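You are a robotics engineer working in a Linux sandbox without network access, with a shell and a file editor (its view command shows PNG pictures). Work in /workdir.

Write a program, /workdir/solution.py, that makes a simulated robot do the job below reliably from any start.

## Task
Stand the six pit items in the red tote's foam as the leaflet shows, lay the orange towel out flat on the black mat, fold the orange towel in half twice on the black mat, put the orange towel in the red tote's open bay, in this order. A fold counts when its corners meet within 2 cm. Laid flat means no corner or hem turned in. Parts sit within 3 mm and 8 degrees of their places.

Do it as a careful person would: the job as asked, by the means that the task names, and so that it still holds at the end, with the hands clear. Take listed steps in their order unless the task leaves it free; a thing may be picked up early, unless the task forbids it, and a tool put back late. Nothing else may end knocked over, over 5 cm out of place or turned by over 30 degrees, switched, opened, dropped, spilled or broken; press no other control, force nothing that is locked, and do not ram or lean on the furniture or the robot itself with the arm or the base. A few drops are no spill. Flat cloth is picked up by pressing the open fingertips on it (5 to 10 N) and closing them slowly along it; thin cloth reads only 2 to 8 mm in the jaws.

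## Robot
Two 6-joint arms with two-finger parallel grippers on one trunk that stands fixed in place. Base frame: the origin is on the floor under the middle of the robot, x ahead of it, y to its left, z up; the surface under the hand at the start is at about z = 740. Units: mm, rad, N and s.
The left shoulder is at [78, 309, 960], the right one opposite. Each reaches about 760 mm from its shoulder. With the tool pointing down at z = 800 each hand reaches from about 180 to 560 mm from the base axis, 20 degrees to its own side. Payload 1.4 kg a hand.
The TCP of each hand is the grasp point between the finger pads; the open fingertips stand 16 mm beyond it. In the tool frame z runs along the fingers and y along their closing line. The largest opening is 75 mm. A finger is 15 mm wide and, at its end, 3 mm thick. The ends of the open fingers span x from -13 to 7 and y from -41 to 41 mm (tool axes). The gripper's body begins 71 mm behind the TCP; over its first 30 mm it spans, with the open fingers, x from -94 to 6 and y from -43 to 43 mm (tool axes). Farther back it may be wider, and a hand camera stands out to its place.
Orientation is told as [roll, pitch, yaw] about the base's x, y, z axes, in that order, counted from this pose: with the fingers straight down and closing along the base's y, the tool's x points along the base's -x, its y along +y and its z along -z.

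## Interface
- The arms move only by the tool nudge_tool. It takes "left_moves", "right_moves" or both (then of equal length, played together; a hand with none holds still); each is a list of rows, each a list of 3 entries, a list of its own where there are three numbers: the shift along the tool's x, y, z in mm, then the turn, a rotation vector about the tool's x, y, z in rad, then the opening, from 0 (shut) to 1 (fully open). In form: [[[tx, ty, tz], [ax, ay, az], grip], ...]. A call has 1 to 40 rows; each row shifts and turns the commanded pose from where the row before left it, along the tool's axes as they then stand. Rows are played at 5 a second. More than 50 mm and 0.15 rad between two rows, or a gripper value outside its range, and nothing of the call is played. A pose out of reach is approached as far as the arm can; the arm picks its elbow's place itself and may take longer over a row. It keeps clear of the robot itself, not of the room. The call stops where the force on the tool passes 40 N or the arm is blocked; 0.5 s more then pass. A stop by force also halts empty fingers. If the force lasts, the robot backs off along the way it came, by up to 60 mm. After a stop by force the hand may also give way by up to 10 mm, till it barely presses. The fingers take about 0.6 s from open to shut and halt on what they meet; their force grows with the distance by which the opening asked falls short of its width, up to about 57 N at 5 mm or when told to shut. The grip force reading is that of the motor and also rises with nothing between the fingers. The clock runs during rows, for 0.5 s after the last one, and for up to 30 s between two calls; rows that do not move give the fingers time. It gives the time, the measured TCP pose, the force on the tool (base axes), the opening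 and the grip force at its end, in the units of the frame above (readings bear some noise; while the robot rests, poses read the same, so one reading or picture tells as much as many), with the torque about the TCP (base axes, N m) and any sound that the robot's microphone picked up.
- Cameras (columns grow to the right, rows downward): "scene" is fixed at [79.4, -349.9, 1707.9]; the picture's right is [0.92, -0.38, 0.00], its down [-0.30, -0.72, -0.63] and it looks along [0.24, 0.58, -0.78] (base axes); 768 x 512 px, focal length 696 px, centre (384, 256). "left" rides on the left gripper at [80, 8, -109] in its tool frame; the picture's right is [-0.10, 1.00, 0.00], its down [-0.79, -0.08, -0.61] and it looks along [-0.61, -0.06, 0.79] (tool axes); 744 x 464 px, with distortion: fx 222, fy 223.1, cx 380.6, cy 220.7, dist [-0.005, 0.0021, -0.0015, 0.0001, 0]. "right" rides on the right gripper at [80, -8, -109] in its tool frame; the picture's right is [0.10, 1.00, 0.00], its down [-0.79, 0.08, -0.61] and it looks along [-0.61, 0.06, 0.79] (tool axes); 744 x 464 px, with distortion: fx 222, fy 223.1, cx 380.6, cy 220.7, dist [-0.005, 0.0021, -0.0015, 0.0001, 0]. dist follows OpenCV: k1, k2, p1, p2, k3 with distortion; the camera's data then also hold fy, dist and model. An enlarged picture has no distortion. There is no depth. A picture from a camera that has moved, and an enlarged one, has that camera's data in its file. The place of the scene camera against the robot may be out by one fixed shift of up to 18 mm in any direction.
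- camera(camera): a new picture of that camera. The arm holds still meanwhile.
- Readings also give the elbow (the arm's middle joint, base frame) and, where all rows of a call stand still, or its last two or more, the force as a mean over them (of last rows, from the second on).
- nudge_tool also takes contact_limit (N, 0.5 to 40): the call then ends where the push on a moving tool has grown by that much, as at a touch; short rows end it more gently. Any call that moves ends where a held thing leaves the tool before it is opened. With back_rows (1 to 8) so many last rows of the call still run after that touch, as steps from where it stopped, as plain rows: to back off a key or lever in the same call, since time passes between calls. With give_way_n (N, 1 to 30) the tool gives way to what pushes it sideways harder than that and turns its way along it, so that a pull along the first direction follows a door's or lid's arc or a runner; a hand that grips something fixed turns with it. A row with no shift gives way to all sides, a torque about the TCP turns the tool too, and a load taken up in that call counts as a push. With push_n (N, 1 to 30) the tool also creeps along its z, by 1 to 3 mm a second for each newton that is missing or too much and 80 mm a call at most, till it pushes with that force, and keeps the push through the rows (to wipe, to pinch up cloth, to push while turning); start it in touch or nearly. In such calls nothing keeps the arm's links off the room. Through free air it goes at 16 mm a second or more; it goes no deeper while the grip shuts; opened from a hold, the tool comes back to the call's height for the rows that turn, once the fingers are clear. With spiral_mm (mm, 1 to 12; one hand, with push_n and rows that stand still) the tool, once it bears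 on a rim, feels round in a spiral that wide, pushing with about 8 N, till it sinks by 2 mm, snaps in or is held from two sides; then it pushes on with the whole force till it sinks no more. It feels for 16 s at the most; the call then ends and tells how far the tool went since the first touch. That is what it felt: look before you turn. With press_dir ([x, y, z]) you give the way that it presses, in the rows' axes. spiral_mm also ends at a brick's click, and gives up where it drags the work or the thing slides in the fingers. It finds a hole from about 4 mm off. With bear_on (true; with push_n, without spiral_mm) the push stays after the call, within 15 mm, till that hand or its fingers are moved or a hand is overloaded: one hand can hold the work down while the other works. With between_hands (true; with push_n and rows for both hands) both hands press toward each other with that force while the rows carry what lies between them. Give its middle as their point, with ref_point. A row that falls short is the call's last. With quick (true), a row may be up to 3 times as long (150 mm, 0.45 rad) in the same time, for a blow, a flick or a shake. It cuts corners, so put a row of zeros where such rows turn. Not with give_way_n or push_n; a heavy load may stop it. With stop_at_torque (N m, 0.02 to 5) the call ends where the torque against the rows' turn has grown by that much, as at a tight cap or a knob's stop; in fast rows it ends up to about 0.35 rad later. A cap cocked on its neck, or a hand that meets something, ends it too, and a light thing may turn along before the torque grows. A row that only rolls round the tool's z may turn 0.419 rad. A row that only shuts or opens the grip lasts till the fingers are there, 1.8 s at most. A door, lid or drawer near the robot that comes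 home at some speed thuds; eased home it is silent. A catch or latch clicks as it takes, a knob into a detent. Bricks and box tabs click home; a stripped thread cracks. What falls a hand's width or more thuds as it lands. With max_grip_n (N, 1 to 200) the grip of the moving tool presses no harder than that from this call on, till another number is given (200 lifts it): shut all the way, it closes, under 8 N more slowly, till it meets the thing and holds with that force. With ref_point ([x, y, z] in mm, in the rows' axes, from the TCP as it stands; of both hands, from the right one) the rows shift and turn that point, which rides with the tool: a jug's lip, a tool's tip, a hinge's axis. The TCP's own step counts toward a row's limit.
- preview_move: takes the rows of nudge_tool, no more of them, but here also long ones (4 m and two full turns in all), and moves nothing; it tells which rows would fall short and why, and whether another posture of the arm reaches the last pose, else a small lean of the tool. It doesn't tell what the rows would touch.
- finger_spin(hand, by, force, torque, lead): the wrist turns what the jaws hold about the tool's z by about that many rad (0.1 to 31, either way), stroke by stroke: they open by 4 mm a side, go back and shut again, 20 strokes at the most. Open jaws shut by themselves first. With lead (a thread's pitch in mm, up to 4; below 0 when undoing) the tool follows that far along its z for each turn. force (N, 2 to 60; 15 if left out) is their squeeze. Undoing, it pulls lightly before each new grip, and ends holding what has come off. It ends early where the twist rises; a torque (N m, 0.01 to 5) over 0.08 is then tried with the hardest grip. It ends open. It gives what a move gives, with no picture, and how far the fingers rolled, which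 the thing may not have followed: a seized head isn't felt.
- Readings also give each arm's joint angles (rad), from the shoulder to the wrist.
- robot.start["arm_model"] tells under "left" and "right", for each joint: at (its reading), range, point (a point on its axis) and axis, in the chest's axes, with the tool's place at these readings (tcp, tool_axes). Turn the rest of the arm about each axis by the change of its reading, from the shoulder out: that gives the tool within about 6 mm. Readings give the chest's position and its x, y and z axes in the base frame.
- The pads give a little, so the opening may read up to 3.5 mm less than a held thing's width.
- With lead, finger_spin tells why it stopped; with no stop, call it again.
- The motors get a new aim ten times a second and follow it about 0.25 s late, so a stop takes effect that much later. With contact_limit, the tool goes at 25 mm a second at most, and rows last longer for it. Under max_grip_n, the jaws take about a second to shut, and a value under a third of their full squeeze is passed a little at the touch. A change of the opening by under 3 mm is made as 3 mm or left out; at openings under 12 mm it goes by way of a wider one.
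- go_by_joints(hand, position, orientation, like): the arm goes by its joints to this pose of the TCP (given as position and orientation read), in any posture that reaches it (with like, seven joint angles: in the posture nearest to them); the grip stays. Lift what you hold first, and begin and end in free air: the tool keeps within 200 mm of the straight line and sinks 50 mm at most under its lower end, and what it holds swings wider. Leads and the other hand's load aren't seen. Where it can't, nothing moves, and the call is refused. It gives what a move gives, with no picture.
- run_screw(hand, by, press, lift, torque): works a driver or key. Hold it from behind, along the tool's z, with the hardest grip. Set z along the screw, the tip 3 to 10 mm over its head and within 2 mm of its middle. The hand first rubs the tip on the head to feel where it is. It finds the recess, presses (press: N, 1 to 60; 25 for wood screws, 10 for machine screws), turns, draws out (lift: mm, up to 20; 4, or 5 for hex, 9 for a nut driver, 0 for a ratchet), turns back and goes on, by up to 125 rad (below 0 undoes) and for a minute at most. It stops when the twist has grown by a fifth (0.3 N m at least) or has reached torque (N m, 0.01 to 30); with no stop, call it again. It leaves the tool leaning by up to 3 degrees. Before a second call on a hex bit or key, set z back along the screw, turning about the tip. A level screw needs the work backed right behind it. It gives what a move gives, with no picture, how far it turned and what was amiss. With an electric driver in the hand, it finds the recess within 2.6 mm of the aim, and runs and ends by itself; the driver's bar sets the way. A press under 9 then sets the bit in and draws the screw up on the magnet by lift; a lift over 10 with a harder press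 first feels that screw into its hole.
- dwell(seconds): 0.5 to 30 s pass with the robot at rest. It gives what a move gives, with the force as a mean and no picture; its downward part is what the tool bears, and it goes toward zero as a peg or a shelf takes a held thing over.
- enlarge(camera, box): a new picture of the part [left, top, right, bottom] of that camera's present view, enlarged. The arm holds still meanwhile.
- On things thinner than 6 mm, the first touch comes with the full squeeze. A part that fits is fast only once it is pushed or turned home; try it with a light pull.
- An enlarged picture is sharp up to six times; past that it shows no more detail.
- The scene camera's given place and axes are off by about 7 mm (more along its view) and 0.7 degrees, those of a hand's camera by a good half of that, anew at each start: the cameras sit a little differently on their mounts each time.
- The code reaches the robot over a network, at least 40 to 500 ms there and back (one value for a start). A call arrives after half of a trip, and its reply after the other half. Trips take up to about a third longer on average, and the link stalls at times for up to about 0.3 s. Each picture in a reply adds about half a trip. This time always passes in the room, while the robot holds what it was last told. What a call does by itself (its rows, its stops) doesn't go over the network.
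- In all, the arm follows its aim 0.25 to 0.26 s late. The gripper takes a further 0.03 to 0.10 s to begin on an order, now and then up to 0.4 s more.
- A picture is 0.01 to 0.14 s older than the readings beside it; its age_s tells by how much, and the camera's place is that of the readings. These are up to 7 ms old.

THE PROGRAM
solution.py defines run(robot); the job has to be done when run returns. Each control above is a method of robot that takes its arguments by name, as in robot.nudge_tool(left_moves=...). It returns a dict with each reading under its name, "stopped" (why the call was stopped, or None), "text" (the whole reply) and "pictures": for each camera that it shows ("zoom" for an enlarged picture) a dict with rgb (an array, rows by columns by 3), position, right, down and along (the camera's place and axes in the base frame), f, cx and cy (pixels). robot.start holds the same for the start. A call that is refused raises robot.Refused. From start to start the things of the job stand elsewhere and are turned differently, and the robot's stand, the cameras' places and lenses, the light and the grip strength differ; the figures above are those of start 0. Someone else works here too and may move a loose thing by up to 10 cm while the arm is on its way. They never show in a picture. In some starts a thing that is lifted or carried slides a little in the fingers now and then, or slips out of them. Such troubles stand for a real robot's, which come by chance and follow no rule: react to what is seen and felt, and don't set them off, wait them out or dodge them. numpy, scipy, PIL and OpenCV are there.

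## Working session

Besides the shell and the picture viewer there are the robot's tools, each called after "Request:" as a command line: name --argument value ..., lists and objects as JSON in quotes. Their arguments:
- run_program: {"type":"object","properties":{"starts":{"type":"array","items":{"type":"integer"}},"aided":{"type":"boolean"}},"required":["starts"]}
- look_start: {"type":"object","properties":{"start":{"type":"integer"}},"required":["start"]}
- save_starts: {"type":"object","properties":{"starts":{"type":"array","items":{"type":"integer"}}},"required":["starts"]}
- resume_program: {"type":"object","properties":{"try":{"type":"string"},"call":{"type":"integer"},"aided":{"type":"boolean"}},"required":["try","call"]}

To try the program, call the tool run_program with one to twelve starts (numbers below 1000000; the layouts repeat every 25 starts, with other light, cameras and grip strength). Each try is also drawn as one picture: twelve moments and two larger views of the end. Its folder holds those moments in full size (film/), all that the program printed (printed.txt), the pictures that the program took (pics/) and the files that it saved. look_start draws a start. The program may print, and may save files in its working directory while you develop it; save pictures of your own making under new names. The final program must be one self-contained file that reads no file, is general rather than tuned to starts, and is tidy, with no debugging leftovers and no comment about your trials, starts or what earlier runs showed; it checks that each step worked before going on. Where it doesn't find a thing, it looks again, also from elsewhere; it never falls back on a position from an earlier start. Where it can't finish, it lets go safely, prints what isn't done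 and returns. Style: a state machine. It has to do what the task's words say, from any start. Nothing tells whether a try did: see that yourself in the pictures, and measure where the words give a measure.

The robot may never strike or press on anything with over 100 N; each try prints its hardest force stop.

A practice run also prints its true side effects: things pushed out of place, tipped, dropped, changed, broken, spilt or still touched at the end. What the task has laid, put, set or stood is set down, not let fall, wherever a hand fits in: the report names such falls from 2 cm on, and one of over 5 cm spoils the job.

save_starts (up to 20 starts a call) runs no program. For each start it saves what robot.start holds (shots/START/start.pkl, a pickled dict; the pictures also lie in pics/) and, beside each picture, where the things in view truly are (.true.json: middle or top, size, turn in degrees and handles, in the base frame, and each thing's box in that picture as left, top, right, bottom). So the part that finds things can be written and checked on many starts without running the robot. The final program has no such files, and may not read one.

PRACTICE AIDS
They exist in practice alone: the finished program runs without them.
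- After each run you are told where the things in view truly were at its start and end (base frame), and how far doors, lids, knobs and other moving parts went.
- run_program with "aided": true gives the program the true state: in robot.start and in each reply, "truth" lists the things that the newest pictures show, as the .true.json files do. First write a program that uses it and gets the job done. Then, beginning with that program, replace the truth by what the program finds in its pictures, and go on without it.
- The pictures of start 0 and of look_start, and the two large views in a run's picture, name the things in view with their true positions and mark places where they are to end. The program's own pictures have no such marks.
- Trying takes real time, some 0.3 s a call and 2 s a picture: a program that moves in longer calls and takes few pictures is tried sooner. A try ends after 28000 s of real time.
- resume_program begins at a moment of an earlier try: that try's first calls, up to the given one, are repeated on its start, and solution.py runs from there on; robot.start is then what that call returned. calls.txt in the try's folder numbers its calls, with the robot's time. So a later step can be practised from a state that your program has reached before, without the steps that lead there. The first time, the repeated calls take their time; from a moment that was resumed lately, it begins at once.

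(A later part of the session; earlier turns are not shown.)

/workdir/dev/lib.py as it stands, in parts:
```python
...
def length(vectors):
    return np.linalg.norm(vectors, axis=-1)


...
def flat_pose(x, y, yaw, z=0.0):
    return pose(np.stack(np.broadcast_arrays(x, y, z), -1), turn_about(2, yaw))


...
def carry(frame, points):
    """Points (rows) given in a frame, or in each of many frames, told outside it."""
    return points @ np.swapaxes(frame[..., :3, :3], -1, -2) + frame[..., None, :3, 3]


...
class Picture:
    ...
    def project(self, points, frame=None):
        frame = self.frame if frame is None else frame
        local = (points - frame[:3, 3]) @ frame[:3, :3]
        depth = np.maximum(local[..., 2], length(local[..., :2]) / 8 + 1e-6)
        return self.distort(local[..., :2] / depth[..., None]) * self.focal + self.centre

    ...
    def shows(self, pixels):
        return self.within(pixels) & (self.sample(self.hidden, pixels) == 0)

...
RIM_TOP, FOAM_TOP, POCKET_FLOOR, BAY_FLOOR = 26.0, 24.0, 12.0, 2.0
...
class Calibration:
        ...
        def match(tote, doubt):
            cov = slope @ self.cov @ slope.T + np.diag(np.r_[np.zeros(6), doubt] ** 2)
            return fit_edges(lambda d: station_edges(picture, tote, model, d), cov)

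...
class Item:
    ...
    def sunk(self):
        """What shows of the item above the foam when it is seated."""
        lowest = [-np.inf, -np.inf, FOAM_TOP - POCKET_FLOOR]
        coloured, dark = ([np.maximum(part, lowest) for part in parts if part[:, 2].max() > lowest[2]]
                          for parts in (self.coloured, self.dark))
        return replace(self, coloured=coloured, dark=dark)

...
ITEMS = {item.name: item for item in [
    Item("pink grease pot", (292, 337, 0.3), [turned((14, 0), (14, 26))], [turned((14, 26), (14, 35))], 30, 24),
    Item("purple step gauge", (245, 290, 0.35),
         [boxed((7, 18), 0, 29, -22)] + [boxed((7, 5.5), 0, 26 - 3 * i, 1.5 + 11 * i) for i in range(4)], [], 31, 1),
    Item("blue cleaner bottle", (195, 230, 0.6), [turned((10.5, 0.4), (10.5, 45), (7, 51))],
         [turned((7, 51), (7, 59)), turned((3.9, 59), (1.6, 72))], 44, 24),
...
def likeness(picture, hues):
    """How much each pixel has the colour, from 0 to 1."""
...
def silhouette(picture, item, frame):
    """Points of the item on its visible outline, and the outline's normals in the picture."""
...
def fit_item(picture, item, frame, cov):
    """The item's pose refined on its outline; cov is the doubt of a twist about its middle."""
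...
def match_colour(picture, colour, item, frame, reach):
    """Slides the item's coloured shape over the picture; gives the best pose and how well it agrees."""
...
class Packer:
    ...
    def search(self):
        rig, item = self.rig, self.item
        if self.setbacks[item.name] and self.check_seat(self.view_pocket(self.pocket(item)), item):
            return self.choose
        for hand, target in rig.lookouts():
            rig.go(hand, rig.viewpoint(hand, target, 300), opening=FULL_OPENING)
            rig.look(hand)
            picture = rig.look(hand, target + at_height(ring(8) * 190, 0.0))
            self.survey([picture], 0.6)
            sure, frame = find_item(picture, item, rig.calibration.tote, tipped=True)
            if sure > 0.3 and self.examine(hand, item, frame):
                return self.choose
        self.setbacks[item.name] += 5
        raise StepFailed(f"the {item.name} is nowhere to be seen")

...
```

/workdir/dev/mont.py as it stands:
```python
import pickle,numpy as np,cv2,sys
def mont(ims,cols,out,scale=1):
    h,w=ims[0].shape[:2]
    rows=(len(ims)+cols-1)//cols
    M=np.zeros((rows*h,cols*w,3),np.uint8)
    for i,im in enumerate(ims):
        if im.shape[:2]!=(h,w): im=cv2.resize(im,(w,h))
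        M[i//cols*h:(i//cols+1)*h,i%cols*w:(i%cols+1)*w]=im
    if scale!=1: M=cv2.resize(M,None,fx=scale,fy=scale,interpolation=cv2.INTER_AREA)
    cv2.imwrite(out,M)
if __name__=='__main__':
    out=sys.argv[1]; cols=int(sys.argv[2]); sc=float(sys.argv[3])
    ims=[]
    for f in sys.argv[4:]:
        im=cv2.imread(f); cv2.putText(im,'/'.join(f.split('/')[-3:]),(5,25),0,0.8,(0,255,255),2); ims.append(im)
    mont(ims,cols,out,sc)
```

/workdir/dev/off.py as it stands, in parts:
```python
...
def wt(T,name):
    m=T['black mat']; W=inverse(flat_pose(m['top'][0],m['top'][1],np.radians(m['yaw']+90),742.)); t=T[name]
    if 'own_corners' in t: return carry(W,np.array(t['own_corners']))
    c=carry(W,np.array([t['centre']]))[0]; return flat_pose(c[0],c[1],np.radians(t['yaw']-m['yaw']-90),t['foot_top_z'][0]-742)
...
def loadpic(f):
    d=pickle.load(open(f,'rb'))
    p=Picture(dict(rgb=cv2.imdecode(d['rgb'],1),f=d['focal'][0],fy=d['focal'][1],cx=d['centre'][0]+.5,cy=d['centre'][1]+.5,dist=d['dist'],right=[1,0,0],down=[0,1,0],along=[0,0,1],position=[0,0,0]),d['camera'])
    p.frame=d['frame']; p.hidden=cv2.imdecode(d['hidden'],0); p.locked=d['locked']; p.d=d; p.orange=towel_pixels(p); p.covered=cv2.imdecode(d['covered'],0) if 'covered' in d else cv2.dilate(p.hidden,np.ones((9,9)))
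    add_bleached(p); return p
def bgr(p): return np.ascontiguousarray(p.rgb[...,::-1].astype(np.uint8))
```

View /tmp/m.png

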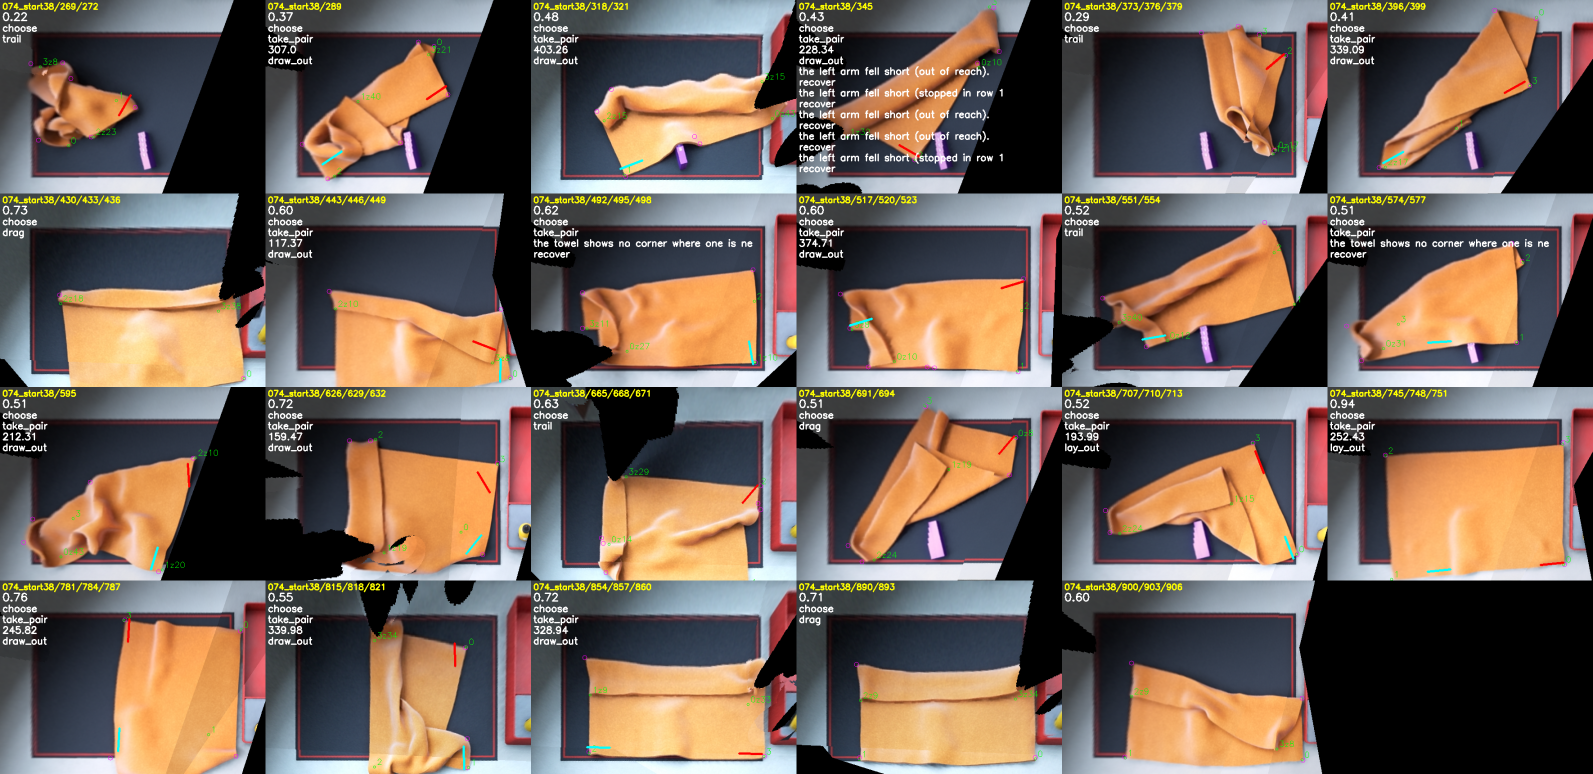

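```bash
cd /workdir/dev; grep -n "gauge\|Setback\|held thing" ../runs/074_start38/log.txt | head -40 | cut -c1-250; for s in 25 26 28 31 38 39 43 45; do echo $s $(grep -c "check_seat" ../runs/074_start$s/log.txt); grep "check_seat" ../runs/074_start$s/log.txt | tail -6 | sed 's/\[.*tilt//;s/  */ /g;s/check_seat//' | cut -c1-130; done
```

```text
178:PLAN purple step gauge right lean 7.5 7.5 w 14 True [-76.64 -13.68   0.01] [-0.  0.  1.] -> [ -61.7  -277.75   12.  ] [-0. -0.  1.] 0.04
179:STATE hover purple step gauge (array([-76.4, -14.1,  14. ]), 176.0, 0) call 94 real 155
186:     find purple step gauge 0.95 [-76.95 -14.78  14.35] [-0. -0.  1.] (array([-76.4, -14.1,  14. ]), 176.0, 0)
187:STATE pick purple step gauge (array([-76.4, -14.1,  14. ]), 176.0, 0) call 98 real 165
196:STATE carry_over purple step gauge (array([-79.2, -19.8,  37. ]), 176.0, 2) call 106 real 172
197:  [107] nudge_tool rx28 p[433.7, -82.4, 806.4] F[0.3, -0.9, -0.4] w0.0 g39.5 quick=False t=162.3 real=1.8 stopped in row 6 (right hand): the held thing left the tool; the commanded pose is now the measured one ['stopped in row 6 (right hand): the
198:Setback: the right arm fell short (stopped in row 6 (right hand): the held thing left the tool; the commanded pose is now the measured one).
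199:STATE recover purple step gauge (array([-103.2,  -36.8,   14. ]), 195.0, 0) call 107 real 175
202:STATE choose purple step gauge (array([-103.2,  -36.8,   14. ]), 195.0, 0) call 109 real 176
203:STATE search purple step gauge (array([-103.2,  -36.8,   14. ]), 195.0, 0) call 109 real 176
209:     check_seat purple step gauge 59 0.66 [-0.22 -0.25 -0.42] [ 0.44 -0.33  2.38] mid [ -61.21 -277.81   28.88] tilt 0.33 (array([-103.2,  -36.8,   14. ]), 195.0, 0)
210:STATE choose purple step gauge (array([-103.2,  -36.8,   14. ]), 195.0, 0) call 112 real 180
469:     check_seat purple step gauge 62 0.83 [ 0.16 -0.89 -0.06] [-0.58 -0.71 -1.34] mid [ -61.87 -277.29   25.16] tilt 0.91 (array([-103.2,  -36.8,   14. ]), 195.0, 0)
652:Setback: the left arm fell short (out of reach).
655:Setback: the left arm fell short (stopped in row 13 (left hand): the arm was blocked (arm near the other arm); the commanded pose is now the measured one).
658:Setback: the left arm fell short (out of reach).
661:Setback: the left arm fell short (out of reach).
664:Setback: the left arm fell short (stopped in row 1 (left hand): the arm was blocked (arm near the other arm); the commanded pose is now the measured one).
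834:  [469] nudge_tool rx27 p[348.1, -180.8, 773.4] F[0.6, -0.1, 1.3] w27.5 g0.7 max_grip_n=200 t=747.0 real=9.0 stopped in row 13 (right hand): the held thing left the tool; the commanded pose is now the measured one ['stops so far: 2', 'stopped in 
900:Setback: the towel shows no corner where one is needed.
1028:Setback: the towel shows no corner where one is needed.
25 12
  blue cleaner bottle 67 0.85 0.48 (array([-128., -347., 48.]), -64.0, 0)
  clear wheel tube 45 1.0 0.07 (array([-129., -401., 36.]), -104.0, 0)
  green battery tin 55 0.83 0.36 (array([-129., -467., 29.]), 90.0, 0)
  pink grease pot 53 0.91 0.5 (array([ -86., -448., 29.]), 57.0, 0)
  purple step gauge 70 0.73 3.24 (array([ -87., -353., 26.]), -90.0, 0)
  yellow oil bottle 38 0.9 0.66 (array([-130., -297., 51.]), 58.0, 0)
26 12
  blue cleaner bottle 55 0.8 1.18 (array([-128., -348., 48.]), -61.0, 0)
  clear wheel tube 49 1.0 0.54 (array([-127., -401., 36.]), -164.0, 0)
  green battery tin 74 0.73 0.25 (array([-129., -467., 29.]), 90.0, 0)
  pink grease pot 58 0.88 0.88 (array([ -87., -450., 29.]), -80.0, 0)
  purple step gauge 75 1.0 1.25 (array([ -86., -355., 26.]), -90.0, 0)
  yellow oil bottle 59 0.68 0.83 (array([-128., -297., 51.]), 109.0, 0)
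28 12
  blue cleaner bottle 62 0.93 0.12 (array([-129., -351., 48.]), 147.0, 0)
  clear wheel tube 48 1.0 0.34 (array([-128., -405., 36.]), -91.0, 0)
  green battery tin 85 0.86 0.55 (array([-128., -470., 29.]), -90.0, 0)
  pink grease pot 58 0.89 0.56 (array([ -86., -453., 29.]), -47.0, 0)
  purple step gauge 70 0.96 0.33 (array([ -87., -358., 26.]), -90.0, 0)
  yellow oil bottle 64 0.76 1.77 (array([-128., -300., 51.]), -24.0, 0)
31 12
  blue cleaner bottle 58 0.92 1.06 (array([-100.4, -267.3, 50. ]), 31.0, 1)
  clear wheel tube 49 1.0 1.61 (array([ -99.7, -320.3, 37. ]), -3.0, 1)
  green battery tin 64 0.94 0.34 (array([ -99. , -386.1, 29. ]), 91.0, 1)
  pink grease pot 67 0.81 1.32 (array([ -56.6, -367.7, 30. ]), 147.0, 1)
  purple step gauge 56 0.72 4.29 (array([ -59.4, -272.9, 28. ]), -89.0, 1)
  yellow oil bottle 57 0.8 1.13 (array([-100.4, -216.4, 53. ]), 210.0, 1)
38 12
  blue cleaner bottle 59 0.89 1.13 (array([-103.2, -271.5, 50. ]), -37.0, 1)
  clear wheel tube 49 1.0 1.37 (array([-101.8, -325.3, 37. ]), 21.0, 1)
  green battery tin 86 0.83 1.33 (array([ -99. , -391.7, 29. ]), -88.0, 1)
  pink grease pot 68 0.94 1.16 (array([ -58.7, -371.2, 30. ]), 181.0, 1)
  purple step gauge 62 0.83 0.91 (array([-103.2, -36.8, 14. ]), 195.0, 0)
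  yellow oil bottle 46 0.9 0.9 (array([-105.4, -221.3, 53. ]), -37.0, 1)
39 12
  blue cleaner bottle 48 0.72 1.69 (array([-129., -347., 48.]), -13.0, 0)
  clear wheel tube 49 1.0 0.83 (array([-130., -402., 36.]), 19.0, 0)
  green battery tin 89 0.86 0.33 (array([-131., -467., 29.]), -91.0, 0)
  pink grease pot 62 0.9 0.47 (array([ -89., -450., 29.]), -62.0, 0)
  purple step gauge 70 0.9 2.17 (array([ -88., -354., 26.]), -90.0, 0)
  yellow oil bottle 73 0.89 0.32 (array([-130., -298., 51.]), -125.0, 0)
43 13
  blue cleaner bottle 58 0.85 0.68 (array([-130., -340., 48.]), 143.0, 0)
  clear wheel tube 49 1.0 0.54 (array([-130., -393., 36.]), 20.0, 0)
  green battery tin 74 0.74 0.23 (array([-131., -459., 29.]), 89.0, 0)
  pink grease pot 51 0.77 0.73 (array([ -88., -441., 29.]), 139.0, 0)
  purple step gauge 67 0.86 2.75 (array([ -88., -347., 26.]), -90.0, 0)
  yellow oil bottle 78 0.9 0.42 (array([-129., -290., 51.]), 90.0, 0)
45 10
  clear wheel tube 16 1.0 0.31 (array([-102.5, -385.4, 36. ]), 104.0, 0)
  clear wheel tube 48 1.0 0.59 (array([-102.5, -385.4, 36. ]), 104.0, 0)
  green battery tin 72 0.8 0.46 (array([-100.4, -451.1, 29. ]), 91.0, 0)
  pink grease pot 52 0.9 0.41 (array([ -59.4, -432.7, 29. ]), 113.0, 0)
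  purple step gauge 74 0.95 2.19 (array([ -60.8, -336.6, 26. ]), -89.0, 0)
  yellow oil bottle 72 0.7 0.39 (array([-103.9, -282.1, 51. ]), 190.0, 0)
```

```bash
cd /workdir; cat src/25_station.py src/35_finding.py
```

```text
# ---------------------------------------------------------------- the mat, the tote and the calibration

MAT_HALF = np.array([165.0, 230.0])
MAT_CORNERS = at_height(np.array([(1, 1), (-1, 1), (-1, -1), (1, -1)]) * MAT_HALF, 0.0)
MAT_LINE_HALF = np.array([157.15, 222.0])
MAT_HEIGHT = 742.0
TOTE_HALF = np.array([150.0, 130.0])
TOTE_BESIDE_MAT = np.array([-10.0, -390.0])
RIM_TOP, FOAM_TOP, POCKET_FLOOR, BAY_FLOOR = 26.0, 24.0, 12.0, 2.0
BAY_MIDDLE, BAY_HALF = np.array([46.5, 0.0]), np.array([100.0, 127.0])
FOAM_MIDDLE, FOAM_HALF = np.array([-102.0, 0.0]), np.array([45.0, 126.8])
POCKET_GAP = 0.7
# Middle in the tote's frame, then the radius or the half sides of what belongs there.
POCKETS = {"pink grease pot": ((-78, -60), (14,)), "purple step gauge": ((-78, 35), (7, 40)),
           "blue cleaner bottle": ((-120, 42), (10.5,)), "yellow oil bottle": ((-120, 92), (13,)),
           "green battery tin": ((-120, -78), (16, 28)), "clear wheel tube": ((-120, -12), (16,))}
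RED_LINE, TOTE_RIM, FOAM_EDGE, POCKET_RIM, POCKET_FOOT = range(5)


def ring(count):
    angles = np.arange(count) * 2 * np.pi / count
    return np.column_stack([np.cos(angles), np.sin(angles)])


def outline(half, spacing, inset=0.0):
    """Points and outward normals round a circle (one half size) or a rectangle (two)."""
    if len(half) == 1:
        normals = ring(int(2 * np.pi * half[0] / spacing))
        return normals * half[0], normals
    points, normals = [], []
    for normal in ring(4).round():
        along = normal[::-1]
        end = abs(along @ half) - inset
        for t in np.linspace(-end, end, max(2, int(2 * end / spacing))):
            points.append(normal * half + t * along)
            normals.append(normal)
    return np.array(points), np.array(normals)


def station_model(filled):
    """Edge points, their outward normals and kinds; all but the red line are in the tote's frame."""
    parts = [(RED_LINE, (0, 0), 0.1, outline(MAT_LINE_HALF, 9, 8)),
             (TOTE_RIM, (0, 0), RIM_TOP, outline(TOTE_HALF, 12, 14)),
             (FOAM_EDGE, FOAM_MIDDLE, FOAM_TOP + 0.8, outline(FOAM_HALF, 9, 10))]
    for name, (middle, half) in POCKETS.items():
        if name not in filled:
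            edge = outline(np.add(half, POCKET_GAP), 4.5, 4)
            parts += [(POCKET_RIM, middle, FOAM_TOP, edge), (POCKET_FOOT, middle, POCKET_FLOOR, edge)]
    return (np.vstack([at_height(edge[0] + middle, z) for _, middle, z, edge in parts]),
            np.vstack([at_height(edge[1], 0.0) for *_, edge in parts]),
            np.concatenate([np.full(len(edge[0]), kind) for kind, *_, edge in parts]))


def station_edges(picture, tote, model, change):
    """The station's edges as the camera, moved by change[:6], sees them with the tote moved by the rest."""
    def placed(d, points, kinds):
        return np.where((kinds == RED_LINE)[:, None], points, carry(flat_pose(*(tote + d[6:])), points))

    local, outward, kinds = model
    frame = twisted(picture.frame, change)
    points = placed(change, local, kinds)
    outward = placed(change, local + outward, kinds) - points
    normals, scale = image_normals(lambda p: picture.project(p, frame), points, np.cross(UP, outward), outward)
    view = frame[:3, 3] - points
    facing = np.sum(view * outward, 1) / view[:, 2]
    seen = picture.shows(picture.project(points, frame)) & (scale > 0.12)
    seen &= (kinds != TOTE_RIM) | (facing < 0)
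    seen &= (kinds != POCKET_RIM) | (facing > 0.02)
    seen &= (kinds != POCKET_FOOT) | ((facing * scale < -0.35) & (length(view[:, :2]) < 0.7 * view[:, 2]))
    local, kinds, scale = local[seen], kinds[seen], scale[seen]

    def respond(pixels, directions, steps):
        red = picture.profiles(picture.red, pixels, directions, steps)
        grey = picture.profiles(picture.grey, pixels, directions, steps)
        strength = rise(np.where((kinds >= POCKET_RIM)[:, None], grey, red))
        strength[kinds == TOTE_RIM] *= -1
        widths = np.where(kinds == RED_LINE, np.clip(np.rint(scale * 4), 2, 24), 0)
        for width in set(widths) - {0}:
            strength[widths == width] = -2.5 * width ** 2 * gaussian_filter1d(red[widths == width], width, order=2)
        return strength

    return [Edges(lambda d: picture.project(placed(d, local, kinds), twisted(picture.frame, d)),
                  normals[seen], respond, np.maximum(1.0, scale * np.where(kinds == FOAM_EDGE, 0.9, 0.45)))]


def finger_edges(picture, mount, opening, change):
    """The straight edges of both fingers, as seen from the camera's mount moved by change."""
    lines = np.array([[(6.5, 2.3, 8.3), (6.5, 6.1, -13)], [(6.5, 7.3, -17), (6.5, 17.0, -40)],
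                      [(2, 0, 16), (-5, 0, 16)], [(-7.8, 0, 14.65), (-27.8, 0, -7.25)]])
    share = np.linspace(0, 1, 12)[:, None, None]
    points = (lines[:, 0] + share * (lines[:, 1] - lines[:, 0])).reshape(-1, 3) + [0, opening / 2, 0]
    tangents = np.tile(unit(lines[:, 1] - lines[:, 0]), (len(share), 1))
    points, tangents = (np.vstack([rows, rows * [1, -1, 1]]) for rows in (points, tangents))
    frame = twisted(mount, change)
    seen = picture.within(picture.project(points, frame))
    normals, _ = image_normals(lambda p: picture.project(p, frame), points[seen], tangents[seen], UP)
    return [Edges(lambda d: picture.project(points[seen], twisted(mount, d)), normals,
                  lambda *where: any_step(picture, *where), max(1.0, picture.focal[0] / 500))]


def station_guesses(picture):
    """Likely poses (x, y, yaw) of the mat in the base frame, from where the picture is red."""
    cell, half = 8.0, 72
    x, y = np.meshgrid(np.arange(-450, 1400, cell), np.arange(-1200, 1200, cell), indexing="ij")
    pixels = picture.project(np.stack([x, y, np.full_like(x, MAT_HEIGHT + 8)], -1), picture.stated)
    inside = picture.within(pixels)
    area = np.float32(picture.red > 18 + 0.15 * picture.grey)
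    line = cv2.morphologyEx(cv2.GaussianBlur(picture.red, (0, 0), 0.8), cv2.MORPH_TOPHAT, np.ones((9, 9)))
    line = cv2.dilate(np.float32((line > 16) & (picture.red > 0)), np.ones((5, 5)))
    area, line = (np.float32(picture.sample(image, pixels) * inside) for image in (area, line))
    line = cv2.GaussianBlur(line, (0, 0), 1.5)
    grid = (np.moveaxis(np.indices((2 * half + 1,) * 2), 0, -1) - half) * cell
    found = []
    for yaw in np.radians(np.arange(-100, 100, 4)):
        local = grid @ turn_about(2, yaw)[:2, :2]
        off_line = (abs(local) - MAT_LINE_HALF).max(-1)
        off_bay = (abs(local - TOTE_BESIDE_MAT - BAY_MIDDLE) - BAY_HALF).max(-1)
        score = 0
        for image, on, off in ((line, abs(off_line) < 6, abs(abs(off_line) - 35) < 6),
                               (area, off_bay < 0, abs(off_bay - 35) < 20)):
            score = score + cv2.matchTemplate(image, np.float32(on / on.sum() - off / off.sum()), cv2.TM_CCORR)
        i, j = np.unravel_index(score.argmax(), score.shape)
        found.append((score[i, j], x[i + half, 0], y[0, j + half], yaw))
    return [guess[1:] for guess in sorted(found, reverse=True)[:3]]


class Calibration:
    """Kalman filter over the robot's stand, the tote's place, the cameras' mounts and the arms' errors."""

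    JOINT_AXES = (2, 1, 1, 1, 0, 2)
    LINK_MASSES = (0, 1.5, 1.0, 0.5, 0.4, 0.7)
    PLAY = np.r_[[0.002] * 3, [0.004] * 3, [0.5] * 3]

    def __init__(self, mat, gaze=UP):
        links = [np.r_[np.where(np.arange(3) == axis, 0.025, 0.004), [1.2] * 3] for axis in self.JOINT_AXES]
        doubts = {"stand": [0.002, 0.002, 0.06, 25, 25, 3], "tote": [6, 6, 0.02], "scene": [0.009] * 3 + [12] * 3}
        for hand in HANDS:
            doubts[hand, "links"] = np.r_[np.concatenate(links), [0.004] * 6, [0.004] * 6]
            doubts[hand, "play"] = self.PLAY
            doubts[hand, "mount"] = [0.005] * 3 + [3.0] * 3
        ends = np.cumsum([len(doubt) for doubt in doubts.values()])
        self.part = {name: slice(end - len(doubt), end) for (name, doubt), end in zip(doubts.items(), ends)}
        self.cov = np.diag(np.concatenate(list(doubts.values())) ** 2)
        self.mean = np.zeros(len(self.cov))
        self.mean[self.part["tote"]] = [*TOTE_BESIDE_MAT, 0]
        self.first_stand = inverse(flat_pose(*mat, MAT_HEIGHT))
        self.last_seen = {hand: np.zeros(6) for hand in HANDS}
        self.gaze = gaze
        self.settled = False

    def __getitem__(self, name):
        return self.mean[self.part[name]]

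    @property
    def base(self):
        """The base frame's pose in the world."""
        return twisted(np.eye(4), self["stand"]) @ self.first_stand

    @property
    def tote(self):
        return flat_pose(*self["tote"])

    def mount(self, hand):
        return twisted(camera_mount(hand), self[hand, "mount"])

    def error_slopes(self, hand, q):
        """How the link errors (offsets, sag, backlash) and the passing play twist the tool, in base axes."""
        frames = link_frames(hand, q)
        places = np.array([frame[:3, 3] for frame in frames])
        middles = (places[:-1] + places[1:]) / 2
        links, joints, loads = [], [], []
        for i, (frame, axis) in enumerate(zip(frames, self.JOINT_AXES)):
            turn = frame[:3, :3]
            links.append(np.block([[turn, np.zeros((3, 3))], [np.cross(turn.T, places[6] - places[i]).T, turn]]))
            joints.append(links[-1][:, axis])
            loads.append(np.cross(self.LINK_MASSES[i:] @ (middles[i:] - places[i]), UP) @ turn[:, axis] / 100)
        joints, loads = np.array(joints).T, np.array(loads)
        return (np.hstack(links + [joints * loads, joints * np.tanh(loads / 0.15)]),
                np.hstack([joints, np.eye(6)[:, 3:]]))

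    def play_left(self, hand, q):
        return np.exp(-length(q - self.last_seen[hand]) / 1.5 - 0.03)

    def error(self, hand, q):
        links, play = self.error_slopes(hand, q)
        return links @ self[hand, "links"] + play @ self[hand, "play"] * self.play_left(hand, q) / np.exp(-0.03)

    def true_pose(self, hand, read, q):
        return self.base @ twisted(read, self.error(hand, q))

    def reading_for(self, hand, tool):
        """What the arm reads when its tool truly is at this world pose."""
        wanted = read = inverse(self.base) @ tool
        for _ in range(2):
            read = twisted(wanted, -self.error(hand, solve_joints(hand, read)[0]))
        return read

    def slope(self, name):
        return np.eye(len(self.mean))[self.part[name]]

    def absorb(self, slope, fit):
        prior = slope @ self.cov @ slope.T
        gain = np.linalg.solve(prior, slope @ self.cov).T
        self.mean += gain @ fit.change
        self.cov -= gain @ (prior - fit.cov) @ gain.T
        self.cov = (self.cov + self.cov.T) / 2

    def loosen(self, name, doubt):
        self.cov[self.part[name], self.part[name]] += np.diag(np.square(doubt))

    def move_tote(self, place):
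        self.mean[self.part["tote"]] = place
        self.loosen("tote", [6, 6, 0.04])

    def see_fingers(self, picture, opening):
        slope = self.slope((picture.camera, "mount"))
        mount = self.mount(picture.camera)
        fit = fit_edges(lambda d: finger_edges(picture, mount, opening, d), slope @ self.cov @ slope.T)
        if fit.share > 0.7:
            self.absorb(slope, fit)
        return fit.share > 0.7

    def camera_frame(self, picture, read, q):
        """The camera's world pose, and the slope of its twist against the filter's state."""
        def lever(turn, origin):
            return np.block([[turn, np.zeros((3, 3))], [np.cross(turn.T, frame[:3, 3] - origin).T, turn]])

        name, base = picture.camera, self.base
        if name == "scene":
            frame = base @ twisted(picture.stated, self["scene"])
            slope = lever(base[:3, :3], frame[:3, 3]) @ self.slope("scene")
        else:
            tool = self.true_pose(name, read, q)
            frame = tool @ self.mount(name)
            links, play = self.error_slopes(name, q)
            slope = (lever(base[:3, :3], tool[:3, 3])
                     @ (links @ self.slope((name, "links")) + play @ self.slope((name, "play")))
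                     + lever(tool[:3, :3], frame[:3, 3]) @ self.slope((name, "mount")))
        return frame, slope + lever(np.eye(3), self["stand"][3:]) @ self.slope("stand")

    def see_station(self, picture, read=None, q=None, filled=()):
        """Matches the mat and the tote in the picture, learns from it and sets the picture's pose."""
        if picture.camera != "scene":
            kept, part = self.play_left(picture.camera, q), self.part[picture.camera, "play"]
            self.mean[part] *= kept
            self.cov[part] *= kept
            self.cov[:, part] *= kept
            self.loosen((picture.camera, "play"), self.PLAY * np.sqrt(1 - kept ** 2))
            self.last_seen[picture.camera] = q
        else:
            self.loosen("scene", np.repeat([0.002, 1.5], 3) * (1 + 8 * length(picture.stated[:3, 2] - self.gaze)))
            self.gaze = picture.stated[:3, 2]
        picture.frame, slope = self.camera_frame(picture, read, q)
        slope = np.vstack([slope, self.slope("tote")])
        model = station_model(filled)

        def match(tote, doubt):
            cov = slope @ self.cov @ slope.T + np.diag(np.r_[np.zeros(6), doubt] ** 2)
            return fit_edges(lambda d: station_edges(picture, tote, model, d), cov)

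        fit = match(self["tote"], np.zeros(3))
        if self.settled and fit.share < 0.7:
            moved = self["tote"] + match(self["tote"], [40, 40, 0.15]).change[6:]
            second = match(moved, [6, 6, 0.04])
            if second.share > 0.75 and second.matched > max(60, fit.matched + 30):
                self.move_tote(moved)
                fit = second
        surprise = fit.change @ np.linalg.solve(slope @ self.cov @ slope.T, fit.change)
        picture.locked = fit.matched >= np.clip(3 * surprise, 25, 60) and fit.share > 0.45
        picture.merit = fit.matched * fit.share
        if picture.locked:
            self.absorb(slope, fit)
            picture.frame = twisted(picture.frame, fit.change)
        return fit


def find_mat(pictures):
    """The mat's rough pose in the base frame, from the best match of the station in any of the pictures."""
    best, most = None, 50
    for picture in pictures:
        for guess in station_guesses(picture):
            calibration = Calibration(guess)
            picture.frame = calibration.base @ picture.stated
            doubt = np.r_[[0.025 if picture.camera == "scene" else 0.05] * 3, [12] * 3, 8, 8, 0.02]
            model = station_model(())
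            fit = fit_edges(lambda d: station_edges(picture, calibration["tote"], model, d), np.diag(doubt ** 2))
            merit = fit.matched * fit.share * (2 if picture.camera == "scene" else 1)
            if merit > most:
                best, most = guess, merit
    return best
# ---------------------------------------------------------------- finding the six items

WORK_LOW, WORK_HIGH = np.array([-195.0, -540.0]), np.array([195.0, 320.0])


def turned(*sections):
    return np.vstack([at_height(ring(32) * radius, z) for radius, z in sections])


def boxed(half, low, high, y=0.0, rounding=0.2):
    quarters = ring(32).reshape(4, 8, 2)
    corners = (np.sign(quarters[:, 1:2]) * np.subtract(half, rounding) + rounding * quarters).reshape(-1, 2)
    return np.vstack([at_height(corners + [0, y], z) for z in (low, high)])


@dataclass
class Item:
    """An item as convex parts about the middle of its foot, turned as it stands in its pocket."""
    name: str
    hues: tuple         # degrees, then the least saturation; empty for white
    coloured: list
    dark: list
    grip_height: float
    symmetry: int       # how many turns about its axis leave it alike

    def __post_init__(self):
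        self.middle, self.half = POCKETS[self.name]
        self.points = np.vstack(self.coloured + self.dark)
        self.height = self.points[:, 2].max()
        self.round = len(self.half) == 1

    def sunk(self):
        """What shows of the item above the foam when it is seated."""
        lowest = [-np.inf, -np.inf, FOAM_TOP - POCKET_FLOOR]
        coloured, dark = ([np.maximum(part, lowest) for part in parts if part[:, 2].max() > lowest[2]]
                          for parts in (self.coloured, self.dark))
        return replace(self, coloured=coloured, dark=dark)

    def resting_poses(self, tipped):
        """Its poses on a level surface at the origin, upright first, with the span of distinct yaws."""
        quarter = np.pi / 2
        turns = [np.eye(3), turn_about(1, quarter)]
        turns += [turn_about(1, -quarter)] if self.symmetry == 1 else []
        turns += [turn_about(0, quarter)] if self.symmetry == 2 else []
        turns += [turn_about(1, np.pi)] if self.height < 50 and self.symmetry > 1 else []
        poses = []
        for turn in turns if tipped else turns[:1]:
            points = self.points @ turn.T
            low, high = points.min(0), points.max(0)
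            span = 2 * np.pi / (self.symmetry if abs(turn[2, 2]) > 0.5 else 1)
            poses.append((pose(-at_height((low + high) / 2, low[2]), turn), span))
        return poses


ITEMS = {item.name: item for item in [
    Item("pink grease pot", (292, 337, 0.3), [turned((14, 0), (14, 26))], [turned((14, 26), (14, 35))], 30, 24),
    Item("purple step gauge", (245, 290, 0.35),
         [boxed((7, 18), 0, 29, -22)] + [boxed((7, 5.5), 0, 26 - 3 * i, 1.5 + 11 * i) for i in range(4)], [], 31, 1),
    Item("blue cleaner bottle", (195, 230, 0.6), [turned((10.5, 0.4), (10.5, 45), (7, 51))],
         [turned((7, 51), (7, 59)), turned((3.9, 59), (1.6, 72))], 44, 24),
    Item("yellow oil bottle", (35, 66, 0.5), [turned((13, 0.4), (13, 51), (9.3, 56))],
         [turned((7, 56.5), (7, 65)), turned((3.9, 65), (1.6, 78))], 49, 24),
    Item("green battery tin", (120, 185, 0.35),
         [boxed((15.7, 27.7), 0, 26, rounding=4.4), boxed((16, 28), 26, 34, rounding=4.4)], [], 32, 2),
    Item("clear wheel tube", (), [turned((16, 0), (16, 5)), turned((16, 43), (16, 48))],
         [turned((12.8, 5), (12.8, 43))], 42, 24)]}


def likeness(picture, hues):
    """How much each pixel has the colour, from 0 to 1."""
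    hue, saturation, value = cv2.split(cv2.cvtColor(cv2.GaussianBlur(picture.rgb, (0, 0), 0.8), cv2.COLOR_RGB2HSV))
    if not hues:
        mat = picture.project(at_height(np.random.default_rng(0).uniform(-1, 1, (3000, 2)) * MAT_HALF, 0.0))
        mat = picture.sample(value, mat)[picture.shows(mat)]
        dark = np.percentile(mat, 35) if len(mat) > 20 else 50
        return np.float32(np.clip((value * (1 - saturation) - dark) / (20 + 1.2 * dark) - 0.3, 0, 1) * (saturation < 0.4))
    first, last, least = hues
    return np.float32(((hue > first) & (hue < last)) * np.clip((saturation - least) / 0.12 + 0.5, 0, 1)
                      * np.clip(saturation * value / 10 - 0.8, 0, 1))


def silhouette(picture, item, frame):
    """Points of the item on its visible outline, and the outline's normals in the picture."""
    parts = item.coloured + item.dark
    hulls = []
    for part in parts:
        pixels = picture.project(carry(frame, part))
        order = cv2.convexHull(np.float32(pixels), returnPoints=False).ravel()
        order = np.r_[order, order[0]]
        hulls.append((part[order], pixels[order], unit(np.diff(pixels[order], axis=0))[:, ::-1] * [1, -1]))
    ranges = [length(carry(frame, part).mean(0) - picture.eye) for part in parts]
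    spacing = max(3.0, 2.5 * picture.focal[0] / ranges[0])
    points, normals = [], []
    for i, (corners, pixels, outward) in enumerate(hulls):
        way = np.r_[0, np.cumsum(length(np.diff(pixels, axis=0)))]
        stops = np.arange(spacing / 2, way[-1], spacing)
        local = np.column_stack([np.interp(stops, way, column) for column in corners.T])
        at = picture.project(carry(frame, local))
        seen = picture.shows(at)
        for j, (_, other, other_outward) in enumerate(hulls):
            if j != i and (ranges[j] < ranges[i] or not item.dark):
                seen &= np.sum((at[:, None] - other[:-1]) * other_outward, -1).max(1) > 0.5
        points.append(local[seen])
        normals.append(outward[np.searchsorted(way, stops) - 1][seen])
    return np.vstack(points), np.vstack(normals)


def fit_item(picture, item, frame, cov):
    """The item's pose refined on its outline; cov is the doubt of a twist about its middle."""
    middle = frame @ pose([0, 0, item.height / 2])

    def moved(change):
        return twisted(middle, change) @ pose([0, 0, -item.height / 2])

    def edges_at(change):
        points, normals = silhouette(picture, item, moved(change))
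        noise = max(1.0, 0.3 * picture.focal[0] / length(middle[:3, 3] - picture.eye))
        return [Edges(lambda d: picture.project(carry(moved(d), points)), normals,
                      lambda *where: any_step(picture, *where), noise)]

    fit = fit_edges(edges_at, cov)
    return moved(fit.change), fit


def colour_spots(picture, colour, z, size):
    """Places in the work area, at height z, that stand out by the colour; the clearest first."""
    cell = 3.0
    grid = np.stack(np.meshgrid(*(np.arange(a - 45, b + 45, cell) for a, b in zip(WORK_LOW, WORK_HIGH))), -1)
    pixels = picture.project(at_height(grid, z))
    view = np.float32(picture.sample(colour, pixels) * picture.shows(pixels))
    spots = cv2.GaussianBlur(view, (0, 0), size / cell / 4) - cv2.GaussianBlur(view, (0, 0), size / cell / 1.6)
    peaks = (spots == cv2.dilate(spots, np.ones((15, 15)))) & (spots > 0.08)
    peaks &= ((grid > WORK_LOW) & (grid < WORK_HIGH)).all(-1)
    return grid[peaks][np.argsort(-spots[peaks])]


def match_colour(picture, colour, item, frame, reach):
    """Slides the item's coloured shape over the picture; gives the best pose and how well it agrees."""
    middle = carry(frame, np.vstack(item.coloured)).mean(0)
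    at = picture.project(middle)
    step = max(1.0, picture.focal[0] / max(picture.depth(middle), 40))
    parts = [(carry(frame, part), i < len(item.coloured)) for i, part in enumerate(item.coloured + item.dark)]
    half = int(min(abs(picture.project(carry(frame, item.points)) - at).max() / step, 90)) + 5
    shape = np.zeros((2 * half + 1,) * 2, np.uint8)
    for points, coloured in sorted(parts, key=lambda part: -length(part[0].mean(0) - picture.eye)):
        corners = np.int32(((picture.project(points) - at) / step + half) * 16)
        cv2.fillConvexPoly(shape, cv2.convexHull(corners), int(coloured), shift=4)
    rim = cv2.dilate(shape, np.ones((9, 9))) - shape
    pixels = at + step * (np.moveaxis(np.indices((2 * (half + reach) + 1,) * 2)[::-1], 0, -1) - half - reach)
    window = picture.sample(colour, pixels)
    glare = (picture.sample(picture.rgb, pixels).max(-1) > 240) & (window < 0.5)
    seen = np.float32(picture.shows(pixels) & ~glare)
    window *= seen
    inside, around, area = (cv2.matchTemplate(image, np.float32(mask), cv2.TM_CCORR)
                            for image, mask in ((window, shape), (window, rim), (seen, shape)))
    agreement = inside / (0.6 * area + 0.4 * shape.sum() + 1.5 * around + 1)
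    best = np.unravel_index(agreement.argmax(), agreement.shape)
    found = picture.on_plane(at + step * (np.array(best[::-1]) - reach), middle[2])
    return agreement[best], shifted(frame, found - middle)


def ground_height(tote, place):
    """Height of the surface under a place: mat, foam or bay."""
    local = carry(inverse(tote), at_height(place, 0.0)[None])[0, :2]
    if (abs(local - FOAM_MIDDLE) < FOAM_HALF + 3).all():
        return FOAM_TOP
    return BAY_FLOOR if (abs(local) < TOTE_HALF).all() else 0.0


def find_item(picture, item, tote, tipped=False, expected=None):
    """How sure it is (0 to 1) that the picture shows the item, and its pose on the mat or the tote."""
    colour = likeness(picture, item.hues)
    matches = []
    for face, (rest, span) in enumerate(item.resting_poses(tipped)):
        heights = carry(rest, np.vstack(item.coloured))[:, 2]
        spots = colour_spots(picture, colour, heights.mean() if item.hues else heights.max() - 2, 30)
        for spot in spots[:3 if item.hues else 8]:
            tries = [match_colour(picture, colour, item, flat_pose(*spot, yaw, ground_height(tote, spot)) @ rest, 28)
                     for yaw in np.arange(0, span - 0.1, np.radians(10))]
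            _, frame = max(tries, key=lambda match: match[0])
            for yaw in np.arange(0, span - 0.1, np.pi):
                either_way = frame @ inverse(rest) @ flat_pose(0, 0, yaw) @ rest
                matches.append((match_colour(picture, colour, item, either_way, 14), 0.85 if face else 1.0))
    matches = sorted(matches, key=lambda match: -match[0][0] * match[1])[:4 + 2 * tipped]
    if expected is not None:
        matches.append(((match_colour(picture, colour, item, expected, 3)[0], expected), 1.0))
    found = [(0.0, None)]
    for (agreement, frame), likely in matches:
        if agreement > 0.2 and ((WORK_LOW - 40 < frame[:2, 3]) & (frame[:2, 3] < WORK_HIGH + 40)).all():
            frame, fit = fit_item(picture, item, frame, np.diag(np.square([0.003, 0.003, 0.08, 2.5, 2.5, 0.3])))
            found.append((likely * agreement ** 0.4 * fit.share ** 0.6, frame))
    return max(found, key=lambda match: match[0])


def towel_pixels(picture):
    """How much of each pixel the towel covers. Bright light turns it yellow; pale orange is reflected light."""
    rgb = cv2.GaussianBlur(picture.rgb, (0, 0), 0.8)
    hue, saturation, value = cv2.split(cv2.cvtColor(rgb, cv2.COLOR_RGB2HSV))
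    glare = np.clip((value - 200) / 45, 0, 1)
    orange = (hue > 12) & (hue < 38 + 18 * glare) & (saturation > 0.42 - 0.2 * glare) & (saturation * value > 10)
    _, labels, stats, _ = cv2.connectedComponentsWithStats(cv2.erode(np.uint8(orange), np.ones((4, 4))))
    core = np.uint8((labels > 0) & (stats[labels, cv2.CC_STAT_AREA] > 150))
    chroma = saturation * value * cv2.dilate(core, np.ones((8, 8)), anchor=(3, 3))
    return np.maximum(cv2.erode(core, np.ones((3, 3))), chroma / np.maximum(cv2.dilate(chroma, np.ones((7, 7))), 12))


def add_bleached(picture):
    """Sunlight can bleach the towel to white, which tells it only from the black mat."""
    pixels = np.argwhere((picture.rgb[..., :2].min(-1) > 232) & (picture.covered == 0))
    on_mat = (abs(picture.on_plane(pixels[:, ::-1], 0.0)[:, :2]) < MAT_HALF - 4).all(1)
    picture.orange[tuple(pixels[on_mat].T)] = 1


def towel_heap(pictures):
    """The crumpled towel as an obstacle: where all the pictures that show the place are orange."""
    grid = np.stack(np.meshgrid(np.arange(-220, 221, 5.0), np.arange(-280, 321, 5.0)), -1)
    votes = np.zeros(grid.shape[:2])
    for picture in pictures:
        pixels = picture.project(at_height(grid, 12.0))
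        orange = cv2.dilate(picture.orange, np.ones((7, 7)))
        votes += picture.shows(pixels) * np.where(picture.sample(orange, pixels) > 0.5, 1, -1)
    count, labels, stats, _ = cv2.connectedComponentsWithStats(np.uint8(votes > 0))
    if count < 2 or stats[1:, 4].max() < 100:
        return None
    return Heap(cv2.convexHull(np.float32(grid[labels == 1 + stats[1:, 4].argmax()]))[:, 0], 85.0)
```

```bash
cd /workdir/dev; cat t_seat.py off.py top.py | head -120; cat ed.py
```

```text
from off import *
import re
ims=[]
for lf in sorted(glob.glob('/workdir/runs/*/log.txt')):
    run=lf.split('/')[3]
    if int(run[:3])<int(sys.argv[1]): continue
    last=None
    for l in open(lf):
        m=re.match(r'\s*\[(\d+)\] enlarge camera=(\w+)',l)
        if m: last=m
        m=re.match(r'\s*check_seat (\w+ \w+ \w+) (\d+) (\S+)',l)
        if m and float(m[3])<float(sys.argv[2]):
            p=loadpic(f'/workdir/runs/{run}/p{int(last[1]):03d}_{last[2]}.pkl'); it=ITEMS[m[1]]
            seat=p.d['tote']@flat_pose(*it.middle,0,POCKET_FLOOR)
            a,F=match_colour(p,likeness(p,it.hues),it.sunk(),seat,3)
            im=bgr(p)
            for u in p.project(carry(seat,silhouette(p,it.sunk(),seat)[0])): cv2.circle(im,np.int32(u).tolist(),2,(0,0,255),-1)
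            cv2.putText(im,f'{run} {last[1]} {m[1][:5]} sh {m[3]} col {a:.2f}',(5,30),0,1,(0,255,0),2); ims.append(im)
print(len(ims)); mont(ims[:20],4,'/tmp/m.png',0.5)
import pickle,json,glob,time,sys
from lib import *
from mont import mont
np.set_printoptions(suppress=True,linewidth=200)
def wt(T,name):
    m=T['black mat']; W=inverse(flat_pose(m['top'][0],m['top'][1],np.radians(m['yaw']+90),742.)); t=T[name]
    if 'own_corners' in t: return carry(W,np.array(t['own_corners']))
    c=carry(W,np.array([t['centre']]))[0]; return flat_pose(c[0],c[1],np.radians(t['yaw']-m['yaw']-90),t['foot_top_z'][0]-742)
class FakeRobot:
    Refused=ValueError
    def __init__(s,d): s.start=d
def start(s):
    import os
    fn=f'/tmp/st{s}.pkl'
    d=pickle.load(open(f'/workdir/shots/{s}/start.pkl','rb')); T={}
    for f in glob.glob(f'/workdir/shots/{s}/pics/*.true.json'):
        for t in json.load(open(f))['things']: T[t['name']]=t
    rig=Rig(FakeRobot(d)); pics=[Picture(d['pictures'][c],c) for c in('scene','left','right')]
    if os.path.exists(fn):
        rig.calibration,X=pickle.load(open(fn,'rb'))
        for p,x in zip(pics,X): p.frame,p.hidden,p.locked=x
        return rig,pics,T
    rig.calibrate(pics)
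    pickle.dump((rig.calibration,[(p.frame,p.hidden,p.locked) for p in pics]),open(fn,'wb'))
    return rig,pics,T
def loadpic(f):
    d=pickle.load(open(f,'rb'))
    p=Picture(dict(rgb=cv2.imdecode(d['rgb'],1),f=d['focal'][0],fy=d['focal'][1],cx=d['centre'][0]+.5,cy=d['centre'][1]+.5,dist=d['dist'],right=[1,0,0],down=[0,1,0],along=[0,0,1],position=[0,0,0]),d['camera'])
    p.frame=d['frame']; p.hidden=cv2.imdecode(d['hidden'],0); p.locked=d['locked']; p.d=d; p.orange=towel_pixels(p); p.covered=cv2.imdecode(d['covered'],0) if 'covered' in d else cv2.dilate(p.hidden,np.ones((9,9)))
    add_bleached(p); return p
def bgr(p): return np.ascontiguousarray(p.rgb[...,::-1].astype(np.uint8))
"""top.py cols scale run/call ... : top views of the mat (X up, Y left) with true corners"""
from off import *
import sys
G=np.stack(np.meshgrid(np.arange(230,-200,-1.),np.arange(290,-300,-1.),indexing='ij'),-1)
def top(f,z=8.):
    ps=[loadpic(glob.glob(f'/workdir/runs/{f.split("/")[0]}{"" if "_" in f else "*"}/p{int(n):03d}*.pkl')[0]) for n in f.split('/')[1:]]
    im=np.zeros(G.shape[:2]+(3,),np.uint8)
    for p in ps[::-1]:
        px=p.project(at_height(G,z)); ok=p.within(px)&(p.sample(p.hidden,px)==0); im[ok]=np.uint8(p.sample(p.rgb,px)[...,::-1])[ok]
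    def uv(c): return [int(290-c[1]),int(230-c[0])]
    try:
        s=Spread(ps)
        for c in s.corners: cv2.circle(im,uv(c.place),5,(255,0,255),1)
    except StepFailed: pass
    if p.d['truth']:
        for i,c in enumerate(wt(p.d['truth'],'orange towel')): cv2.circle(im,uv(c),3,(0,255,0),1); cv2.putText(im,f'{i}'+(f'z{c[2]:.0f}' if c[2]>7 else ''),np.add(uv(c),[5,-5]).tolist(),0,0.6,(0,255,0),1)
    cv2.putText(im,f,(5,20),0,0.6,(0,255,255),2); return im
if __name__=='__main__':
    mont([top(f) for f in sys.argv[3:]],int(sys.argv[1]),'/tmp/m.png',float(sys.argv[2]))
import glob
class Ed:
    def __init__(s,n): s.f=glob.glob(f'/workdir/src/{n}_*.py')[0] if isinstance(n,int) or n.isdigit() else n; s.s=open(s.f).read()
    def rep(s,a,b):
        assert s.s.count(a)==1,(s.s.count(a),a); s.s=s.s.replace(a,b); return s.save()
    def span(s,a,z,b):
        assert s.s.count(a)==1,(s.s.count(a),a); i=s.s.index(a); j=s.s.index(z,i+1) if z else len(s.s); s.s=s.s[:i]+b+s.s[j:]; return s.save()
    def before(s,a,b): return s.rep(a,b+a)
    def save(s): open(s.f,'w').write(s.s); return s
```

```bash
cd /workdir/dev; cat > t_seat2.py <<'E'
from off import *
import re,collections
R=collections.defaultdict(list); ims=[]
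def feat(p,it):
    seat=p.d['tote']@flat_pose(*it.middle,0,POCKET_FLOOR)
    a,F=match_colour(p,likeness(p,it.hues),it.sunk(),seat,2)
    fr,fit=fit_item(p,it.sunk(),seat,np.diag(np.square([0.02,0.02,0.02,0.6,0.6,1.5])))
    return a,fit.share,p.shows(p.project(carry(seat,it.sunk().points))).mean()
for lf in sorted(glob.glob('/workdir/runs/*/log.txt')):
    run=lf.split('/')[3]
    if run[:3] not in sys.argv[1:]: continue
    last=None
    for l in open(lf):
        m=re.match(r'\s*\[(\d+)\] enlarge camera=(\w+)',l)
        if m: last=m
        m=re.match(r'\s*check_seat (\w+ \w+ \w+) (\d+) (\S+)',l)
        if m:
            p=loadpic(f'/workdir/runs/{run}/p{int(last[1]):03d}_{last[2]}.pkl')
            for it in ITEMS.values():
                seat=p.d['tote']@flat_pose(*it.middle,0,POCKET_FLOOR)
                if it.name not in p.d['truth']: continue
                pos=length((wt(p.d['truth'],it.name)-seat)[:3,3])<8
                if (it.name==m[1] or not pos and p.shows(p.project(carry(seat,it.sunk().points))).mean()>0.8 and wt(p.d['truth'],it.name)[1,3]>-230):
                    f=feat(p,it); R[it.name,pos].append(f)
                    if it.name[0]=='c' and (len(R[it.name,pos])<7):
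                        im=bgr(p)
                        for u in p.project(carry(seat,silhouette(p,it.sunk(),seat)[0])): cv2.circle(im,np.int32(u).tolist(),2,(0,0,255),-1)
                        cv2.putText(im,f'{pos} {np.round(f,2)}',(5,30),0,1,(0,255,0),2); ims.append(im)
for k in sorted(R):
    a=np.array(R[k]); print(k,len(a),'col',np.percentile(a[:,0],[0,10,50,90,100]).round(2),'share',np.percentile(a[:,1],[0,10,50,90,100]).round(2))
mont(ims,4,'/tmp/m.png',0.4)
E
python3 build.py; time python3 t_seat2.py 074 065
```

```text
('blue cleaner bottle', np.False_) 9 col [0.   0.   0.01 0.44 0.44] share [0.13 0.16 0.23 0.29 0.35]
('blue cleaner bottle', np.True_) 25 col [0.19 0.39 0.52 0.73 0.87] share [0.71 0.73 0.83 0.92 0.95]
('clear wheel tube', np.False_) 8 col [0.   0.   0.4  0.51 0.51] share [0.07 0.07 0.1  0.21 0.29]
('clear wheel tube', np.True_) 28 col [0.   0.59 0.67 0.79 0.89] share [0.67 0.77 1.   1.   1.  ]
('green battery tin', np.True_) 28 col [0.64 0.73 0.88 0.91 0.91] share [0.73 0.76 0.86 0.94 0.97]
('pink grease pot', np.True_) 28 col [0.19 0.41 0.65 0.8  0.87] share [0.71 0.78 0.88 0.92 0.95]
('purple step gauge', np.False_) 4 col [0. 0. 0. 0. 0.] share [0.59 0.61 0.74 0.83 0.83]
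('purple step gauge', np.True_) 26 col [0.34 0.65 0.81 0.86 0.9 ] share [0.72 0.79 0.95 0.99 1.  ]
('yellow oil bottle', np.False_) 8 col [0.   0.   0.   0.15 0.5 ] share [0.08 0.09 0.2  0.28 0.29]
('yellow oil bottle', np.True_) 25 col [0.07 0.25 0.56 0.68 0.75] share [0.1  0.62 0.8  0.9  0.91]
real	0m9.812s
user	0m18.997s
sys	0m0.256s
```

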